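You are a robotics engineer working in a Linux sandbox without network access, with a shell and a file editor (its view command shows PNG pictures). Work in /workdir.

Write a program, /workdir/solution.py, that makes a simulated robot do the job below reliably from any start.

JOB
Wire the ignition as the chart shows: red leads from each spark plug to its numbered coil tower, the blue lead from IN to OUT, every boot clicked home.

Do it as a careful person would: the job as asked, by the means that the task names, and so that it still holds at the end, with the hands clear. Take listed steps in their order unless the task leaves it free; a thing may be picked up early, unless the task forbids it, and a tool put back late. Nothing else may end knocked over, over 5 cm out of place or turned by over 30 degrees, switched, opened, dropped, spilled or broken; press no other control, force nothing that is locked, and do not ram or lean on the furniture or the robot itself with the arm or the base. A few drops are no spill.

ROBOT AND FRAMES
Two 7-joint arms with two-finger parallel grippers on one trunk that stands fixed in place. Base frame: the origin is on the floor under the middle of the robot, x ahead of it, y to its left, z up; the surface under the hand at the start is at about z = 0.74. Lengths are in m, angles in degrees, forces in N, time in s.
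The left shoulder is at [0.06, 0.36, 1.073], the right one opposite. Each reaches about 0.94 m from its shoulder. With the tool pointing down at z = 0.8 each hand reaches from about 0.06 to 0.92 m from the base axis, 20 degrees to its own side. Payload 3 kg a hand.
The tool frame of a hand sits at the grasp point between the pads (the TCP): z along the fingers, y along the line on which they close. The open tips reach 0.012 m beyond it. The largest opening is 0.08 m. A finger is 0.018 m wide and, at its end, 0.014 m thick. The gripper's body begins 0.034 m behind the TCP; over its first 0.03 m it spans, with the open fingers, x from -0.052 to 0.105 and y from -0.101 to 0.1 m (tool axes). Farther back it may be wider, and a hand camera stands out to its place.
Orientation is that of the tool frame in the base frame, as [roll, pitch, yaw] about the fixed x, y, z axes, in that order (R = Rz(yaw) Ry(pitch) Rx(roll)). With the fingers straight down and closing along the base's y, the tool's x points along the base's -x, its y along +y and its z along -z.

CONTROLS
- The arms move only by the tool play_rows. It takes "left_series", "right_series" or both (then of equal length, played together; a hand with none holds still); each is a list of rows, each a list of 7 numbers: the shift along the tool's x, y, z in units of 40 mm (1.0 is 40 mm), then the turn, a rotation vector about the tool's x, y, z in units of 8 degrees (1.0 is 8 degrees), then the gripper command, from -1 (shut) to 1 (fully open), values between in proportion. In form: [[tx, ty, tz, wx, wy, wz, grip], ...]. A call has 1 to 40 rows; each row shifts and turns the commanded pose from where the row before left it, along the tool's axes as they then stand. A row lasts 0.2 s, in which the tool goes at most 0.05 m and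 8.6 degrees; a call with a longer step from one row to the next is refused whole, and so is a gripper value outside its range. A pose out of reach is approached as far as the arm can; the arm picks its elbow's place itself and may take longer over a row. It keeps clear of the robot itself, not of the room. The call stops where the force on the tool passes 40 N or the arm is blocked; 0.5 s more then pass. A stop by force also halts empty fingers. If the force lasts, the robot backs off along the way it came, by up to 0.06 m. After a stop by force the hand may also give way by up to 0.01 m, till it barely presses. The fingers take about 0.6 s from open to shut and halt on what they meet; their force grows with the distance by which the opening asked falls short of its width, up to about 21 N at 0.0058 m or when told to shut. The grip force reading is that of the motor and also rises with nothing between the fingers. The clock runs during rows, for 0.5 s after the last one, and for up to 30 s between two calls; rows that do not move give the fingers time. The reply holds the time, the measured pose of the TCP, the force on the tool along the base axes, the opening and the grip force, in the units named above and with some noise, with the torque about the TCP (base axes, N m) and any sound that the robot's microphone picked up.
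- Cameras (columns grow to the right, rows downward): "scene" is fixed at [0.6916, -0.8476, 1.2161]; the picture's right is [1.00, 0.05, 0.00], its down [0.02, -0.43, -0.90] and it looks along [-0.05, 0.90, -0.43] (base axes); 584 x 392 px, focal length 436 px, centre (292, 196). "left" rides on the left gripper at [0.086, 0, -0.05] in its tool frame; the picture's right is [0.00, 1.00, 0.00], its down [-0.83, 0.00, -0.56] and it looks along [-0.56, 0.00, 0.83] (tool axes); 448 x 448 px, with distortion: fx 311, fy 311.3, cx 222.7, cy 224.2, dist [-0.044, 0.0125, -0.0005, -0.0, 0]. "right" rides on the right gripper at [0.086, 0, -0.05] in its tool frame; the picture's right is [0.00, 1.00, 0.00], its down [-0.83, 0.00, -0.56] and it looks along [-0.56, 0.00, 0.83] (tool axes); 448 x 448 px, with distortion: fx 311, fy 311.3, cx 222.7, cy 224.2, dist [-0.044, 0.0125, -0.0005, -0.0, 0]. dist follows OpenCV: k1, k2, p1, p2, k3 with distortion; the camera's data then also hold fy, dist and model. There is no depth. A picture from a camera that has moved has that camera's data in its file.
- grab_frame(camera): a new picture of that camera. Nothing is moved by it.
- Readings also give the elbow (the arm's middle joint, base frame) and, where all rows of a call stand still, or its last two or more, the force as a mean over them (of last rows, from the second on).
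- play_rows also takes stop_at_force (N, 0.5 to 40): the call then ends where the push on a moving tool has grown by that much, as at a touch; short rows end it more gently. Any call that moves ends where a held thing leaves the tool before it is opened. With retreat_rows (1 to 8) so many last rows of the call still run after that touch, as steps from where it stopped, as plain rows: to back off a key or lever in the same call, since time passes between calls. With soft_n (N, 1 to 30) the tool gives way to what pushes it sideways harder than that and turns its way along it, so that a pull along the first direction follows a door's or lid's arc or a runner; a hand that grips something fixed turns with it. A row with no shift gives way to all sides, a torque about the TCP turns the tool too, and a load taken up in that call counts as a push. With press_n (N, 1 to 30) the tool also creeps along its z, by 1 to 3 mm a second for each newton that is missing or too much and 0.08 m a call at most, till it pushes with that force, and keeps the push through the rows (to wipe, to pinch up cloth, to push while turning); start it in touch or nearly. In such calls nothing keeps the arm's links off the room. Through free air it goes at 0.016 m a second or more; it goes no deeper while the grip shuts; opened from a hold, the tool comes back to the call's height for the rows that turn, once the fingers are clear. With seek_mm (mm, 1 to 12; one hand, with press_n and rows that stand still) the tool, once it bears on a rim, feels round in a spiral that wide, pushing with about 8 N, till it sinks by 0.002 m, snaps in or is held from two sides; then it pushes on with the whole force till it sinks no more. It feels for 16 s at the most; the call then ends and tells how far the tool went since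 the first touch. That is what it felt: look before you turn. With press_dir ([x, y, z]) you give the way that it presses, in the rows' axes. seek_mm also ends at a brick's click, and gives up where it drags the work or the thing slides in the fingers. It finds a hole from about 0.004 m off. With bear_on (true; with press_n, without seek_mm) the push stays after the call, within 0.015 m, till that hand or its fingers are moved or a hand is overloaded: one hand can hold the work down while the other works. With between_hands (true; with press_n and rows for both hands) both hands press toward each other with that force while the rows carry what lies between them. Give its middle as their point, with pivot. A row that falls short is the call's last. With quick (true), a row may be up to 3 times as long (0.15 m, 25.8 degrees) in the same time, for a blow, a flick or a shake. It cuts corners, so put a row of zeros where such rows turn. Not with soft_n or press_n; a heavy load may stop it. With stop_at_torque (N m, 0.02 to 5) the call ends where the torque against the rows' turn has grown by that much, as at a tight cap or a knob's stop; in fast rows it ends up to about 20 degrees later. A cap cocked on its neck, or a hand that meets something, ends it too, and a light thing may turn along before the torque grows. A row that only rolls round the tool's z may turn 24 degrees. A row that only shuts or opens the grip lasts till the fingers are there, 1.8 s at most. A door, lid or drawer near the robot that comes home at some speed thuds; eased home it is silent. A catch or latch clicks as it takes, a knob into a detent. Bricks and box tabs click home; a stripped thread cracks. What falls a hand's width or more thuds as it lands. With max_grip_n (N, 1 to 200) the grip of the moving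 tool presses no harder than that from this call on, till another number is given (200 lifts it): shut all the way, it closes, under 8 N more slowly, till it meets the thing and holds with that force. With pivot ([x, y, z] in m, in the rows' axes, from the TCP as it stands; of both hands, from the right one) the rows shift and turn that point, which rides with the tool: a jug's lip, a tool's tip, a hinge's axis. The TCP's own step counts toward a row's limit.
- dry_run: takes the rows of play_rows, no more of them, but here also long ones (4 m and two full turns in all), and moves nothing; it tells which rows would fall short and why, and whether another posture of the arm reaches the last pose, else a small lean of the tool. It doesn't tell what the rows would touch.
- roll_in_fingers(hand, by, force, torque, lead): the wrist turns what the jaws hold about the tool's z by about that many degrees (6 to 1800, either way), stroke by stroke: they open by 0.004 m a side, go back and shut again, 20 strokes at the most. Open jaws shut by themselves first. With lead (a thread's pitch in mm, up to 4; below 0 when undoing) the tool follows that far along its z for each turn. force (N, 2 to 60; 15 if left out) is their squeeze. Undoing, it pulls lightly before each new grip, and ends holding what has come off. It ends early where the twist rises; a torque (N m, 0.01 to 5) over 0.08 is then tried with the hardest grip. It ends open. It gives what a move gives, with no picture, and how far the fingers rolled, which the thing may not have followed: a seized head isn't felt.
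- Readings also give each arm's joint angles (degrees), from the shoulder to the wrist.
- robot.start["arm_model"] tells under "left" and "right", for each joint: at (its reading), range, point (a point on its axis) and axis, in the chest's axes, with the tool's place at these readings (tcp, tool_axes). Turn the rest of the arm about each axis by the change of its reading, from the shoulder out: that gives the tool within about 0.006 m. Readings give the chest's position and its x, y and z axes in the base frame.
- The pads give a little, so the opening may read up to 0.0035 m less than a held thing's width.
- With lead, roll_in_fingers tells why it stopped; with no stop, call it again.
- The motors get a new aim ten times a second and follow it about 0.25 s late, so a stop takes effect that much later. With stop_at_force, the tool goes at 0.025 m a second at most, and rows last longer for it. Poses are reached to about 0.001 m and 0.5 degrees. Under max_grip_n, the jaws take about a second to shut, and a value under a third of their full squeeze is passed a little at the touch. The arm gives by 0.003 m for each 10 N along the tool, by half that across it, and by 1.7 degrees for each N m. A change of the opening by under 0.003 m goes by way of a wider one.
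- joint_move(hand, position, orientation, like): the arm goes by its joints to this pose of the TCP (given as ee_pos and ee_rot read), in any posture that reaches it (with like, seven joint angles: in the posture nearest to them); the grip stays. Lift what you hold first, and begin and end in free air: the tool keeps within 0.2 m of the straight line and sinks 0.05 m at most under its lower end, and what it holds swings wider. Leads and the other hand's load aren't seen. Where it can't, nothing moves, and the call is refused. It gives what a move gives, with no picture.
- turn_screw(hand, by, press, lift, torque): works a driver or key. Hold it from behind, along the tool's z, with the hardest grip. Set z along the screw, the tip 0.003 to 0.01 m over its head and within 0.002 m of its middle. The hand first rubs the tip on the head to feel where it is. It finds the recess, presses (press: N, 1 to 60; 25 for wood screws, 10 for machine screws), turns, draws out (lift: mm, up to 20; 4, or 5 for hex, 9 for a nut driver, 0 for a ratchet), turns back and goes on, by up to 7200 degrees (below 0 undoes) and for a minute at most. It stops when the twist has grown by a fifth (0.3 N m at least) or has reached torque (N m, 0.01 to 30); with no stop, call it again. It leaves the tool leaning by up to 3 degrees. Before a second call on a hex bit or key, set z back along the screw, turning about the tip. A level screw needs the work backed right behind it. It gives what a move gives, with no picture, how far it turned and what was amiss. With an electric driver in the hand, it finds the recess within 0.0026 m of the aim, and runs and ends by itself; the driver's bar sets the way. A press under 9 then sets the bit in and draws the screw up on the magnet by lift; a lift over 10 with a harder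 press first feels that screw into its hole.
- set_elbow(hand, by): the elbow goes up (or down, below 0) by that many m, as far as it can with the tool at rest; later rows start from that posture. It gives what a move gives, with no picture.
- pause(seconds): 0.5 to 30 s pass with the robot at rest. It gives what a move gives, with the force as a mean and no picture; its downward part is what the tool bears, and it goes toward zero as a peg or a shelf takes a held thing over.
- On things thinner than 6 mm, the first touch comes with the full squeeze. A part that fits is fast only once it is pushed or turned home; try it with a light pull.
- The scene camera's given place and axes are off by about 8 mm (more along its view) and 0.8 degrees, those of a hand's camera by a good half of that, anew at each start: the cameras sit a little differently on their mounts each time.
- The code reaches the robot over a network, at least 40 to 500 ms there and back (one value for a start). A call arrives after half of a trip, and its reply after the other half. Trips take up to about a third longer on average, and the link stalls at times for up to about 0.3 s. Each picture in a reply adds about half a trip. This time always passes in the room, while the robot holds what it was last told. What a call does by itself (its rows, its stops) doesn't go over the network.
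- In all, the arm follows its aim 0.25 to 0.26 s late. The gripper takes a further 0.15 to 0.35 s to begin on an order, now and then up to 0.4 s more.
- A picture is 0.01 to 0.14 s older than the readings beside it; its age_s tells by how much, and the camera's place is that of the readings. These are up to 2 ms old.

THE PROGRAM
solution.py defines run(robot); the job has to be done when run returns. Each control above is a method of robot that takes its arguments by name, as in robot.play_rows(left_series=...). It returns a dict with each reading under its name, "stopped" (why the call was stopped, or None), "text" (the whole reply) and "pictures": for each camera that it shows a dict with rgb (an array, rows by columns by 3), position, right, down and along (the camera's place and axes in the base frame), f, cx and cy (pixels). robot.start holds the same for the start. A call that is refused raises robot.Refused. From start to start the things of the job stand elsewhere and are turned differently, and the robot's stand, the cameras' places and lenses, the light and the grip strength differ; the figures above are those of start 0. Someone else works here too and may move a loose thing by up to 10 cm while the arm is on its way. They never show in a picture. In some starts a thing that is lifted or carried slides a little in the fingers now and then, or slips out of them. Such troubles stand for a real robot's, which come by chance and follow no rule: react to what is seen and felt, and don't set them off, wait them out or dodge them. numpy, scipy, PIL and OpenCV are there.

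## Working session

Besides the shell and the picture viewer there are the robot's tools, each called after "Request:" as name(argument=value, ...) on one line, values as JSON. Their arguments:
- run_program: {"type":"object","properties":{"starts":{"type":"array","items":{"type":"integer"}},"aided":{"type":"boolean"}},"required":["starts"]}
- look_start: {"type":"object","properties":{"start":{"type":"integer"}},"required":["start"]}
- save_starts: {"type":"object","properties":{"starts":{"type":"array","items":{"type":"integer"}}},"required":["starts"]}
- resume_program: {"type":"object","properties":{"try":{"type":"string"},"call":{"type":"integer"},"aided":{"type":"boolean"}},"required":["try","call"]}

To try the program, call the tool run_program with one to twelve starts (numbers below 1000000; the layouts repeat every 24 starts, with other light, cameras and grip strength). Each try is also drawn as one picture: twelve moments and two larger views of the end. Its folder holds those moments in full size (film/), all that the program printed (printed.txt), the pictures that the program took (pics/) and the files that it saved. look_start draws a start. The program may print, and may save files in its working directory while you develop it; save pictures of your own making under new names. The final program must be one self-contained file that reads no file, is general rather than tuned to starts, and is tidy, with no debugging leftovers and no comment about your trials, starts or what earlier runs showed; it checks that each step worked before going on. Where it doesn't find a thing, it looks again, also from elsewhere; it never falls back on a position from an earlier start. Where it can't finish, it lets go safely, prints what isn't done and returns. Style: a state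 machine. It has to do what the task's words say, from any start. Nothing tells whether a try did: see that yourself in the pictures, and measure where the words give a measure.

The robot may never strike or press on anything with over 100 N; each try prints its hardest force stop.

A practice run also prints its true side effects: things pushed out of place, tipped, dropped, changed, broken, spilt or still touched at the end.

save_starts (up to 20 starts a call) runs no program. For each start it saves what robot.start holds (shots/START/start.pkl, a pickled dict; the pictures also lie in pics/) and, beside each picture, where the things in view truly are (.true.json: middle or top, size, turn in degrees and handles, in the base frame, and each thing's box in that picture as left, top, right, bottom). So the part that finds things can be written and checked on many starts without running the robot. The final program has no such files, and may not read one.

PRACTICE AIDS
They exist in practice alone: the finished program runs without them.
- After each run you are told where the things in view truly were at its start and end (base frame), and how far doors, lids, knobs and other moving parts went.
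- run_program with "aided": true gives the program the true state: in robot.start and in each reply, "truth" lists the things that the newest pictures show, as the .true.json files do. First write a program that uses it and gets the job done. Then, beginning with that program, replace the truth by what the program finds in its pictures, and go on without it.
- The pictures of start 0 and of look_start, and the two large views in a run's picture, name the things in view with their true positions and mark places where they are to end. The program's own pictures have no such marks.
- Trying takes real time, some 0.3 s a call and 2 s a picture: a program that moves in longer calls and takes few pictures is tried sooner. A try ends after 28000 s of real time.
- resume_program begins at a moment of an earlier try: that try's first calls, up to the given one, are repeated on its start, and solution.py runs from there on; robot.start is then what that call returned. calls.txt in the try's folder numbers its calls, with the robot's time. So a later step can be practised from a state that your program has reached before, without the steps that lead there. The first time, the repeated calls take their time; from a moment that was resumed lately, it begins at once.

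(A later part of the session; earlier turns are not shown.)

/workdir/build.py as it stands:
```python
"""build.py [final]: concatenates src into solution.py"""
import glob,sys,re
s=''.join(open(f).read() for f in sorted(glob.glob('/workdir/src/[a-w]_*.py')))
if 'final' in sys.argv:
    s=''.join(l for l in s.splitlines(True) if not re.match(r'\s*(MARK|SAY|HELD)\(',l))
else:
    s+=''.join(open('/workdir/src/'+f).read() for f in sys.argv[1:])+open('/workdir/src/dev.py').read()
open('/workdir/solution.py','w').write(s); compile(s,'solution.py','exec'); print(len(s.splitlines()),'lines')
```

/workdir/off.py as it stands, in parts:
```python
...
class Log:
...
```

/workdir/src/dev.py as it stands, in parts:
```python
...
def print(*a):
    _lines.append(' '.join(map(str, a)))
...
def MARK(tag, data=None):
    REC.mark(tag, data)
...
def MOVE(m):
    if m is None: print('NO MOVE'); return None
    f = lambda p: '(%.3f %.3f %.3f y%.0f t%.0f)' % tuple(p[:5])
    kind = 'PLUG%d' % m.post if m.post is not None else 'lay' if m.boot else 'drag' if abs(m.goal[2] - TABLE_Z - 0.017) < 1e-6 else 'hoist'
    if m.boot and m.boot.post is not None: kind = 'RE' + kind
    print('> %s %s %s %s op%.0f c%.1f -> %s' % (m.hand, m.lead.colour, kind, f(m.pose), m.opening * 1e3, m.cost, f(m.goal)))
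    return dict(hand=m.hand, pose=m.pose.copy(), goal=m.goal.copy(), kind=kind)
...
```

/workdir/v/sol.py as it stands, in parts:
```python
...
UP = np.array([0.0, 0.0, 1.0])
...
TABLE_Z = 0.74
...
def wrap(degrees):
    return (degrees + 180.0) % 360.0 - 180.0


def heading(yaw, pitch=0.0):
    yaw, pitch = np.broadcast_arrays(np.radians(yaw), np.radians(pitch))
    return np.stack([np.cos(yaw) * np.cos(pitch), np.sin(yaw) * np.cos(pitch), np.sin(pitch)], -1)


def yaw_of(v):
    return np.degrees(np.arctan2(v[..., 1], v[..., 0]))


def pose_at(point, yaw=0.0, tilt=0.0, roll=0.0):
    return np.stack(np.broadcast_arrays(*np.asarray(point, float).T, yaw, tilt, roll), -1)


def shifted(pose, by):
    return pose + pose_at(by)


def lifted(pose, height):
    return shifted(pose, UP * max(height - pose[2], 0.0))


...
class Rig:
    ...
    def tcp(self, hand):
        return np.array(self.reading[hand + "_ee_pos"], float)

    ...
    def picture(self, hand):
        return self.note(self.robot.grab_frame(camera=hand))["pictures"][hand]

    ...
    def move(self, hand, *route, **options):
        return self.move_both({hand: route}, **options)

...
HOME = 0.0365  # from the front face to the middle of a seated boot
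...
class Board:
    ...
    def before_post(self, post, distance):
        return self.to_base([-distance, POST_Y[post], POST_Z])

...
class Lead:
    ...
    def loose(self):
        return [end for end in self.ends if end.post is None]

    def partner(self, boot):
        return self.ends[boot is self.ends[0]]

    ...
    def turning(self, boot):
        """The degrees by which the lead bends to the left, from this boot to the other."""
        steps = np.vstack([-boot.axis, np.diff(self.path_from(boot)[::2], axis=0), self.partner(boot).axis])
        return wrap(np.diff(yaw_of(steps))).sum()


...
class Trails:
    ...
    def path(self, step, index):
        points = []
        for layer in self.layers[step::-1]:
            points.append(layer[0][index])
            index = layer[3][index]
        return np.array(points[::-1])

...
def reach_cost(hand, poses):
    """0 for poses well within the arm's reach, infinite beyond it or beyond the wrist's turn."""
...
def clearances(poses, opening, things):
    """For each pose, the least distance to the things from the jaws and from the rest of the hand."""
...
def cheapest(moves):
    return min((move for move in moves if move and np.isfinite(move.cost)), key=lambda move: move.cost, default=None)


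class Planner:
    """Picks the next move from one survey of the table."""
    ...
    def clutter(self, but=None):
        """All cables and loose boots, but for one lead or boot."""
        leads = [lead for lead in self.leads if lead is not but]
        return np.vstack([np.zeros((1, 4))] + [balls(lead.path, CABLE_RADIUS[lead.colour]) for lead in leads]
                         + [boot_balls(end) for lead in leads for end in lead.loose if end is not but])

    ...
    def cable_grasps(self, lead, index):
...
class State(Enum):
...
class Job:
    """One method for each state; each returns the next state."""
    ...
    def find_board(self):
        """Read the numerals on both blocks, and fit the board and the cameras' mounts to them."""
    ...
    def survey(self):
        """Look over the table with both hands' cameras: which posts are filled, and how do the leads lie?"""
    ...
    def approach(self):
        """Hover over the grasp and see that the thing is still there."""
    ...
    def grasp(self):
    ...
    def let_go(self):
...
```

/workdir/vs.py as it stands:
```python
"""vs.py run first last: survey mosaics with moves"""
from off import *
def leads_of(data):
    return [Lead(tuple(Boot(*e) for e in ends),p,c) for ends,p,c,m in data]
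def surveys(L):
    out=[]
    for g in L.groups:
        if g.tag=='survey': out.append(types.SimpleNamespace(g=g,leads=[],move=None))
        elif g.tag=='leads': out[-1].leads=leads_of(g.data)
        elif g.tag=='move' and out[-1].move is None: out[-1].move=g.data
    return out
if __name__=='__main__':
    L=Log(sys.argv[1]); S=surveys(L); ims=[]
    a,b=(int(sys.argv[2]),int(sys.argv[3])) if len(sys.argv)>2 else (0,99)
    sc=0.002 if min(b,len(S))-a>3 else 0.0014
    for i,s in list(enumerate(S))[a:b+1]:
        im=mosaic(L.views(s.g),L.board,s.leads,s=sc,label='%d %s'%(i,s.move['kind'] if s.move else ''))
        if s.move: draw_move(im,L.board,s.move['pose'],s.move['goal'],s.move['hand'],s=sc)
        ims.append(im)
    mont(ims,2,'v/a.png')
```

View /workdir/v/a.png

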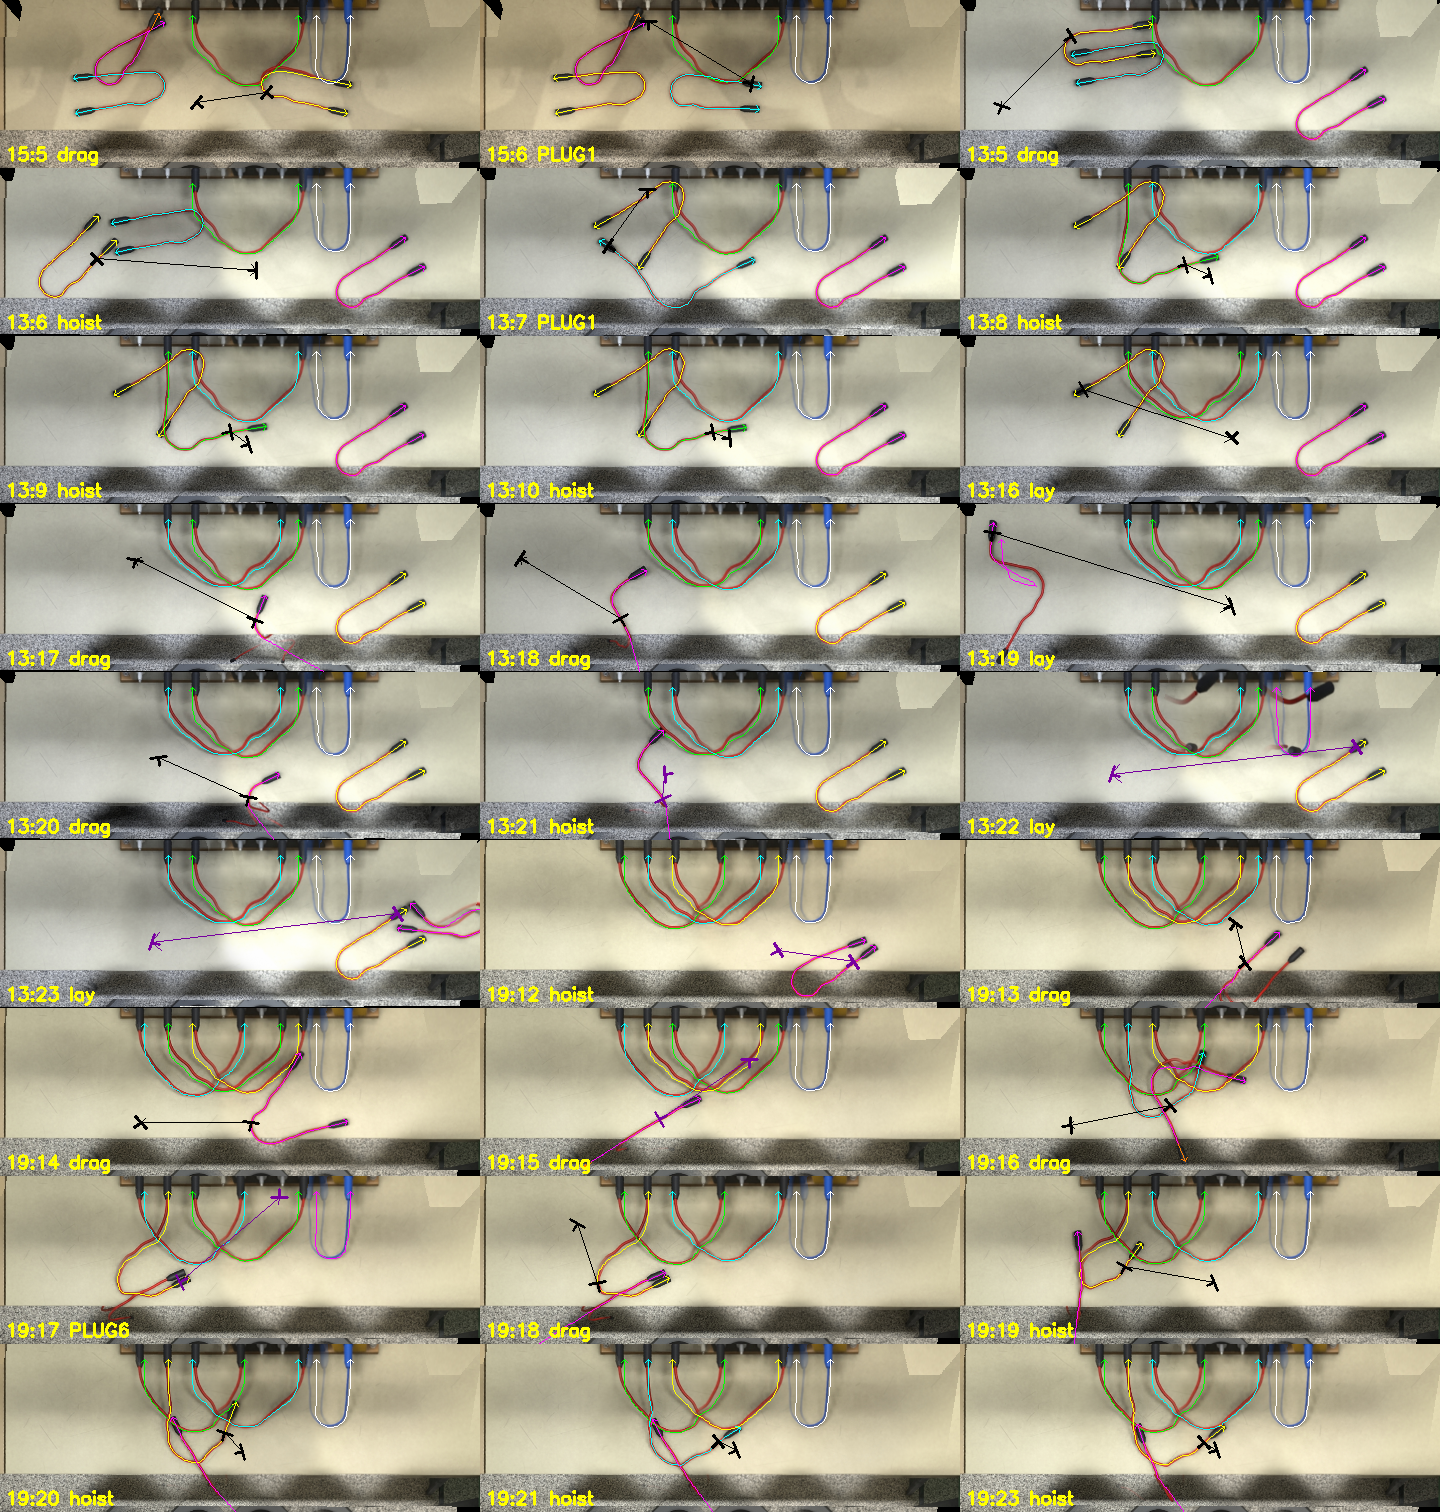

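```bash
cd /workdir
cp -r src /tmp/src_011; cat > t_first.py <<'EOF'
from vs import *
D=[]
for run in sorted(glob.glob('runs/008*')+glob.glob('runs/010_start0')+glob.glob('runs/011*')):
    L=Log(run); S=surveys(L)
    for i,(s,n) in enumerate(zip(S,S[1:])):
        m=s.move
        if not m or not m['kind'].startswith('PLUG'): continue
        post=int(m['kind'][4:])
        lead,boot=min(((l,e) for l in s.leads for e in l.ends),key=lambda p:np.linalg.norm(p[1].middle-m['pose'][:3]))
        after=[l for l in n.leads if post in [e.post for e in l.ends] and l.loose]
        if len(lead.loose)<2 or not after: continue
        D.append((run[5:]+':%d'%i,L.board,lead,boot,m,post,after[0].loose[0]))
pickle.dump(D,open('v/first.pkl','wb'))
for name,b,lead,boot,m,post,f in D:
    side=np.sign(lead.turning(boot))*-1; p=b.before_post(post,HOME); o=lead.partner(boot)
    print(name,lead.colour[0],post,'A(%.2f %.2f %.0f)turn%.0f B(%.3f %.3f %.0f)->(%.3f %.3f %.0f)'%(*((boot.middle-p)[:2]*[1,side]),side*boot.yaw,side*(m['goal'][3]-m['pose'][3]),*((o.middle-p)[:2]*[1,side]),side*o.yaw,*((f.middle-p)[:2]*[1,side]),side*f.yaw))
L=Log('011_start13'); s=surveys(L)[8]; P=Planner(L.board,s.leads,[])
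lead=[l for l in s.leads if len(l.loose)==1][0]; b=lead.loose[0]; print(b)
for turn,tilt in ((0,13),(180,-13)):
    pose=pose_at([*b.middle[:2],0.755],b.yaw+turn,tilt); print(reach_cost('right',pose),clearances(shifted(pose,np.outer([0,.02,.045],UP)),0.023,P.clutter(but=lead)))
EOF
python t_first.py
cat > src/x_apex.py <<'EOF'

def run(robot):
    job = Job(robot); rig = job.rig
    job.find_board(); job.survey()
    def boots(h, d):
        rig.picture('scene'); T = sorted([t for t in REC.truth if 'boot' in t['name']], key=lambda t: np.linalg.norm(rig.tcp(h) + 0.1 * heading(d) - [0, 0, .1] - t['centre']) - 3 * t['centre'][2])[:2]
        return [np.round([(t['centre'] - rig.tcp(h)) @ heading(d) * 1e3, (t['centre'] - rig.tcp(h)) @ heading(d + 90) * 1e3, (t['centre'][2] - TABLE_Z) * 1e3, t['tilt'] - 90]) for t in T]
    plan = [('red', (0.62, -0.05), (0.56, -0.12), 75), ('red', (0.75, 0.3), (0.56, 0.45), 0), ('blue', (0.7, -0.3), (0.56, -0.45), 20), ('red', (0.6, -0.3), (0.72, 0.05), -90), ('red', (0.62, 0.2), (0.7, -0.5), 100), ('red', (0.65, 0.45), (0.58, 0.1), 80)]
    for colour, near, goal, d2 in plan:
        lead = min((l for l in job.leads if l.colour == colour), key=lambda l: np.linalg.norm(l.path.mean(0)[:2] - near))
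        P = Planner(job.board, job.leads, []); n = len(lead.path) // 2
        d = yaw_of(lead.ends[0].middle + lead.ends[1].middle - 2 * lead.path[n]); opts = []
        for k in range(-5, 6):
            for g in P.cable_grasps(lead, n + k):
                for loop in (-360, 0, 360):
                    turn = wrap(d2 - d) + loop; G = pose_at([*goal, 0.755], g.pose[3] + turn, g.pose[4])
                    opts.append(replace(g, goal=G, cost=g.cost + abs(k) * 0.5 + reach_cost(g.hand, G) + abs(turn) / 300))
        m = job.move = cheapest(opts); MARK('move', MOVE(m))
        if not m: continue
        if job.approach() is State.GRASP and job.grasp() is State.LAY_DOWN:
            h = m.hand
            for H in (0.1, 0.15, 0.2, 0.27):
                rig.move(h, lifted(m.pose, TABLE_Z + H), step=0.02, rest=2); print('  up', H, *boots(h, d))
            at = lambda f, H: shifted(m.goal, f * heading(d2) + UP * (H - 0.015))
            rig.move(h, at(0.12, 0.27), step=0.025, rest=2); print('  over', *boots(h, d2))
            rig.move(h, at(0.11, 0.16), at(0.06, 0.09), at(0, 0.04), step=0.02)
            rig.move(h, m.goal, step=0.005, stop_at_force=4)
        job.let_go(); job.survey()
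        l = min(job.leads, key=lambda l: np.linalg.norm(l.path[len(l.path) // 2] - m.goal[:3]))
        print('  RESULT', *[np.round([(e.middle - m.goal[:3]) @ heading(d2) * 1e3, (e.middle - m.goal[:3]) @ heading(d2 + 90) * 1e3, wrap(e.yaw - d2)]) for e in l.ends], 'was', *[np.round([(e.middle - m.pose[:3]) @ heading(d) * 1e3, (e.middle - m.pose[:3]) @ heading(d + 90) * 1e3, wrap(e.yaw - d)]) for e in lead.ends])
EOF
python build.py x_apex.py
```

```text
008_start0:2 b 9 A(-0.18 -0.09 -68)turn69 B(-0.125 0.185 46)->(-0.137 0.163 77)
008_start0:5 r 3 A(-0.18 -0.04 -47)turn47 B(-0.092 0.118 -5)->(-0.081 0.124 38)
008_start15:1 b 8 A(-0.10 0.08 -22)turn22 B(-0.064 0.143 -22)->(-0.058 0.127 36)
008_start15:4 r 3 A(-0.18 -0.02 -50)turn50 B(-0.086 0.117 -15)->(-0.021 0.139 9)
008_start15:12 r 7 A(-0.22 0.22 -125)turn125 B(-0.179 0.176 -134)->(-0.205 0.116 76)
008_start4:0 r 5 A(-0.11 0.10 67)turn-67 B(-0.177 0.129 67)->(-0.175 0.138 75)
008_start4:5 r 7 A(-0.15 0.05 -14)turn15 B(-0.176 0.230 28)->(-0.163 0.217 79)
008_start4:9 r 4 A(-0.12 0.01 10)turn-10 B(-0.188 0.187 68)->(-0.171 0.186 104)
008_start8:2 r 5 A(-0.13 0.02 -13)turn13 B(-0.092 0.134 14)->(-0.046 0.110 46)
010_start0:2 b 8 A(-0.12 -0.09 -46)turn46 B(-0.175 0.176 70)->(-0.185 0.176 93)
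010_start0:5 r 3 A(-0.18 -0.04 -48)turn48 B(-0.091 0.120 -5)->(-0.082 0.125 38)
010_start0:9 r 2 A(-0.15 0.01 -30)turn30 B(-0.172 0.264 47)->(-0.161 0.204 78)
010_start0:12 r 1 A(-0.20 -0.06 -60)turn60 B(-0.193 0.277 57)->(-0.192 0.213 77)
011_start11:6 b 8 A(-0.06 -0.05 -28)turn28 B(-0.140 0.183 68)->(-0.134 0.149 70)
011_start11:12 r 1 A(-0.17 -0.04 -51)turn51 B(-0.131 0.239 34)->(-0.141 0.206 60)
011_start11:18 r 4 A(-0.18 -0.12 -58)turn58 B(-0.188 0.232 61)->(-0.174 0.189 74)
011_start13:1 b 9 A(-0.07 0.08 40)turn-40 B(-0.092 0.116 25)->(-0.090 0.121 48)
011_start13:3 r 7 A(-0.12 0.20 83)turn-83 B(-0.191 0.210 83)->(-0.195 0.202 85)
011_start13:7 r 1 A(-0.13 -0.10 -54)turn54 B(-0.176 0.243 67)->(-0.165 0.203 75)
011_start13:24 r 4 A(-0.15 -0.09 -48)turn48 B(-0.193 0.228 61)->(-0.189 0.213 84)
011_start15:0 r 7 A(-0.12 0.16 75)turn-75 B(-0.193 0.174 76)->(-0.194 0.174 82)
011_start15:3 b 8 A(-0.10 0.07 -27)turn26 B(-0.058 0.152 -15)->(-0.107 0.161 46)
011_start15:6 r 1 A(-0.15 0.26 100)turn-100 B(-0.209 0.253 92)->(-0.308 0.151 179)
011_start15:22 r 0 A(-0.05 0.01 -16)turn16 B(-0.192 0.261 74)->(-0.178 0.204 84)
011_start19:0 r 7 A(-0.09 0.17 64)turn-64 B(-0.157 0.201 64)->(-0.159 0.197 73)
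011_start19:4 r 0 A(-0.07 -0.03 -12)turn12 B(-0.194 0.201 69)->(-0.191 0.199 84)
011_start19:7 r 1 A(-0.20 -0.08 -59)turn59 B(-0.188 0.250 53)->(-0.184 0.211 83)
011_start19:10 b 8 A(-0.12 0.11 -41)turn41 B(-0.073 0.137 -54)->(-0.086 0.107 44)
011_start2:2 r 7 A(-0.08 0.01 -20)turn20 B(-0.121 0.227 41)->(-0.130 0.193 61)
011_start2:7 b 9 A(-0.01 0.03 10)turn-10 B(-0.175 0.180 89)->(-0.159 0.163 85)
011_start2:11 r 0 A(-0.05 -0.09 -27)turn27 B(-0.182 0.207 73)->(-0.159 0.187 68)
011_start2:14 r 1 A(-0.20 -0.10 -66)turn66 B(-0.190 0.259 63)->(-0.171 0.203 79)
011_start2:18 r 5 A(-0.23 -0.06 -54)turn54 B(-0.191 0.243 43)->(-0.186 0.211 83)
011_start4:0 r 7 A(-0.11 0.19 67)turn-67 B(-0.176 0.219 67)->(-0.176 0.210 80)
011_start4:5 r 0 A(-0.04 0.08 23)turn-23 B(-0.189 0.207 74)->(-0.187 0.204 82)
011_start4:9 r 6 A(-0.17 0.01 -19)turn19 B(-0.191 0.297 78)->(-0.169 0.229 106)
011_start4:15 b 8 A(-0.19 -0.09 -70)turn70 B(-0.174 0.209 64)->(-0.221 0.171 103)
011_start4:18 r 5 A(-0.16 0.10 -16)turn16 B(-0.183 0.244 16)->(-0.164 0.121 62)
011_start6:0 r 7 A(-0.15 0.21 120)turn-120 B(-0.216 0.178 119)->(-0.226 0.168 93)
011_start6:5 r 0 A(-0.06 -0.11 -34)turn34 B(-0.192 0.201 75)->(-0.175 0.177 77)
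011_start6:11 r 6 A(-0.16 0.20 79)turn-79 B(-0.220 0.211 75)->(-0.213 0.209 98)
011_start6:15 b 9 A(-0.13 0.05 27)turn-27 B(-0.194 0.156 53)->(-0.166 0.143 103)
011_start6:20 r 3 A(-0.14 -0.10 -92)turn92 B(-0.157 0.239 65)->(-0.146 0.146 69)
011_start8:4 r 0 A(-0.07 -0.02 -28)turn28 B(-0.192 0.246 71)->(-0.183 0.223 85)
011_start8:8 r 6 A(-0.12 0.04 41)turn-41 B(-0.193 0.142 75)->(-0.114 0.167 100)
011_start8:12 r 7 A(-0.22 -0.09 -51)turn51 B(-0.192 0.205 43)->(-0.187 0.195 81)
011_start8:15 b 8 A(-0.15 0.06 -54)turn55 B(-0.076 0.114 -47)->(-0.075 0.105 38)
011_start8:18 r 3 A(-0.21 -0.08 -64)turn64 B(-0.187 0.231 41)->(-0.189 0.198 79)
Boot(colour='red', middle=array([ 0.623 , -0.0071,  0.7487]), axis=array([ 0.252 , -0.9677,  0.    ]), score=0.8849754214286805, post=None)
inf (array([-0.0073, -0.0016,  0.0232]), array([0.0014, 0.0214, 0.0464]))
0.0 (array([-0.0073, -0.0016,  0.0232]), array([0.0014, 0.0214, 0.0464]))
1574 lines
```

Request:
run_program(starts=[2,13,15], aided=true)

```text
start 2: the program ran to its end; ended at 355 s after 221 calls; force stops 0; side effects: ig lead1 a on the floor; ig lead1 b on the floor; ig lead2 a on the floor; ig lead2 b on the floor; ig lead4 a on the floor; ig lead4 b on the floor; picture: runs/012_start2/film.png
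truly, at the start (base frame, m): red lead middle [0.619, 0.25, 0.744]; black lead boot middle [0.574, 0.366, 0.749], turned 5.0 degrees; black lead boot middle [0.645, 0.372, 0.749], turned 5.0 degrees; red lead middle [0.735, -0.06, 0.744]; black lead boot middle [0.656, 0.036, 0.749], turned 23.0 degrees; black lead boot middle [0.722, 0.064, 0.749], turned 23.0 degrees; red lead middle [0.644, -0.258, 0.744]; black lead boot middle [0.572, -0.36, 0.749], turned 162.0 degrees; black lead boot middle [0.641, -0.383, 0.749], turned 162.0 degrees; red lead middle [0.68, 0.327, 0.749]; black lead boot middle [0.621, 0.215, 0.749], turned 171.0 degrees; black lead boot middle [0.693, 0.205, 0.749], turned 171.0 degrees; blue lead middle [0.737, -0.296, 0.744]; blue lead boot middle [0.709, -0.199, 0.749], turned -5.0 degrees; blue lead boot middle [0.781, -0.205, 0.749], turned -5.0 degrees
truly, at the end (base frame, m): red lead middle [0.343, 0.172, 0.031]; black lead boot middle [0.377, 0.014, 0.009], turned -154.0 degrees; red lead middle [0.65, 0.011, 0.978]; black lead boot middle [0.615, -0.033, 0.89], turned -177.0 degrees; black lead boot middle [0.677, -0.033, 0.878], turned -167.0 degrees; blue lead middle [0.621, -0.362, 0.745]; blue lead boot middle [0.717, -0.298, 0.749], turned -80.0 degrees; blue lead boot middle [0.709, -0.423, 0.749], turned -93.0 degrees
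  RESULT [ -99. -132.  -99.] [-75.  16.  81.] was [204.  38.  -1.] [203. -38.  -2.] real 414 cpu 64

start 13: the program ran to its end; ended at 402 s after 236 calls; force stops 0; side effects: ig lead4 a on the floor; ig lead4 b on the floor; picture: runs/012_start13/film.png
truly, at the start (base frame, m): red lead middle [0.703, 0.191, 0.744]; black lead boot middle [0.647, 0.303, 0.749], turned 10.0 degrees; black lead boot middle [0.718, 0.315, 0.749], turned 10.0 degrees; red lead middle [0.619, -0.042, 0.744]; black lead boot middle [0.597, 0.08, 0.749], turned -7.0 degrees; black lead boot middle [0.668, 0.072, 0.749], turned -7.0 degrees; red lead middle [0.572, -0.298, 0.746]; black lead boot middle [0.594, -0.422, 0.749], turned -152.0 degrees; black lead boot middle [0.672, -0.377, 0.75], turned -145.0 degrees; red lead middle [0.735, 0.274, 0.744]; black lead boot middle [0.715, 0.151, 0.749], turned -172.0 degrees; black lead boot middle [0.787, 0.161, 0.749], turned -173.0 degrees; blue lead middle [0.662, -0.301, 0.744]; blue lead boot middle [0.621, -0.216, 0.749], turned 4.0 degrees; blue lead boot middle [0.679, -0.2, 0.749], turned 7.0 degrees
truly, at the end (base frame, m): red lead middle [0.683, -0.422, 0.751]; black lead boot middle [0.623, -0.314, 0.751], turned 6.0 degrees; black lead boot middle [0.713, -0.295, 0.751], turned 5.0 degrees; red lead middle [0.572, -0.101, 0.763]; black lead boot middle [0.544, -0.014, 0.749], turned -11.0 degrees; black lead boot middle [0.698, -0.013, 0.749], turned -37.0 degrees; red lead middle [0.718, -0.029, 0.748]; black lead boot middle [0.673, -0.146, 0.751], turned 178.0 degrees; black lead boot middle [0.748, -0.149, 0.749], turned 174.0 degrees; red lead middle [0.453, 0.005, 0.031]; blue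 lead middle [0.588, -0.415, 0.745]; blue lead boot middle [0.66, -0.404, 0.749], turned -123.0 degrees; blue lead boot middle [0.692, -0.452, 0.749], turned -82.0 degrees
  RESULT [-216. -209. -177.] [-226. -135. -172.] was [193. -21.  12.] [207.  21.  -3.] real 420 cpu 77

start 15: the program ran to its end; ended at 339 s after 187 calls; force stops 0; side effects: ig lead3 is still touched; picture: runs/012_start15/film.png
truly, at the start (base frame, m): red lead middle [0.63, 0.238, 0.744]; black lead boot middle [0.573, 0.353, 0.749], turned 10.0 degrees; black lead boot middle [0.657, 0.359, 0.749], turned 6.0 degrees; red lead middle [0.601, -0.131, 0.746]; black lead boot middle [0.596, -0.006, 0.749], turned -14.0 degrees; black lead boot middle [0.665, -0.024, 0.749], turned -14.0 degrees; red lead middle [0.617, -0.209, 0.746]; black lead boot middle [0.567, -0.324, 0.749], turned 174.0 degrees; black lead boot middle [0.639, -0.331, 0.749], turned 173.0 degrees; red lead middle [0.709, 0.26, 0.749]; black lead boot middle [0.792, 0.177, 0.766], turned -122.0 degrees; black lead boot middle [0.785, 0.176, 0.749], turned -153.0 degrees; blue lead middle [0.698, -0.354, 0.744]; blue lead boot middle [0.723, -0.256, 0.749], turned -35.0 degrees; blue lead boot middle [0.781, -0.298, 0.749], turned -35.0 degrees
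truly, at the end (base frame, m): red lead middle [0.707, -0.573, 0.77]; black lead boot middle [0.66, -0.492, 0.756], turned 2.0 degrees; black lead boot middle [0.726, -0.481, 0.767], turned 113.0 degrees; red lead middle [0.571, -0.052, 0.744]; black lead boot middle [0.611, 0.056, 0.749], turned -42.0 degrees; black lead boot middle [0.665, 0.036, 0.749], turned -28.0 degrees; red lead middle [0.533, 0.081, 0.947]; black lead boot middle [0.505, 0.042, 0.844], turned 148.0 degrees; black lead boot middle [0.572, 0.045, 0.861], turned 162.0 degrees; red lead middle [0.679, 0.201, 0.745]; black lead boot middle [0.797, 0.206, 0.75], turned 77.0 degrees; black lead boot middle [0.797, 0.18, 0.75], turned 96.0 degrees; blue lead middle [0.611, -0.442, 0.751]; blue lead boot middle [0.679, -0.358, 0.749], turned -66.0 degrees; blue lead boot middle [0.717, -0.479, 0.749], turned -85.0 degrees
  RESULT [ 142. -196.  -91.] [ 118. -201.  -71.] was [183.  -7.  -4.] [136.  -2.  -6.] real 404 cpu 65
```

```bash
cd /workdir && ls && wc -l src/*.py && ls runs
```

```text
build.py
ed.py
geo.py
lib0.py
mont.py
off.py
pics
runs
sfm.py
shots
solution.py
src
st.py
st2.py
start0
t1.py
t8.py
t_cal.py
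t_first.py
t_held.py
t_leads.py
t_plan.py
t_re.py
t_seen.py
v
vl.py
vm.py
vs.py
   19 src/a_head.py
  244 src/b_rig.py
  144 src/c_board.py
  369 src/d_leads.py
   61 src/dev.py
  376 src/e_plan.py
  331 src/g_job.py
   30 src/x_apex.py
   20 src/x_collect.py
   25 src/x_settle.py
 1619 total
003_start1
004_start1
005_start1
006_start1
007_start0
007_start15
007_start4
007_start8
008_start0
008_start15
008_start4
008_start8
009_start0
010_start0
010_start15
010_start4
010_start8
011_start11
011_start13
011_start15
011_start19
011_start2
011_start4
011_start6
011_start8
012_start13
012_start15
012_start2
```

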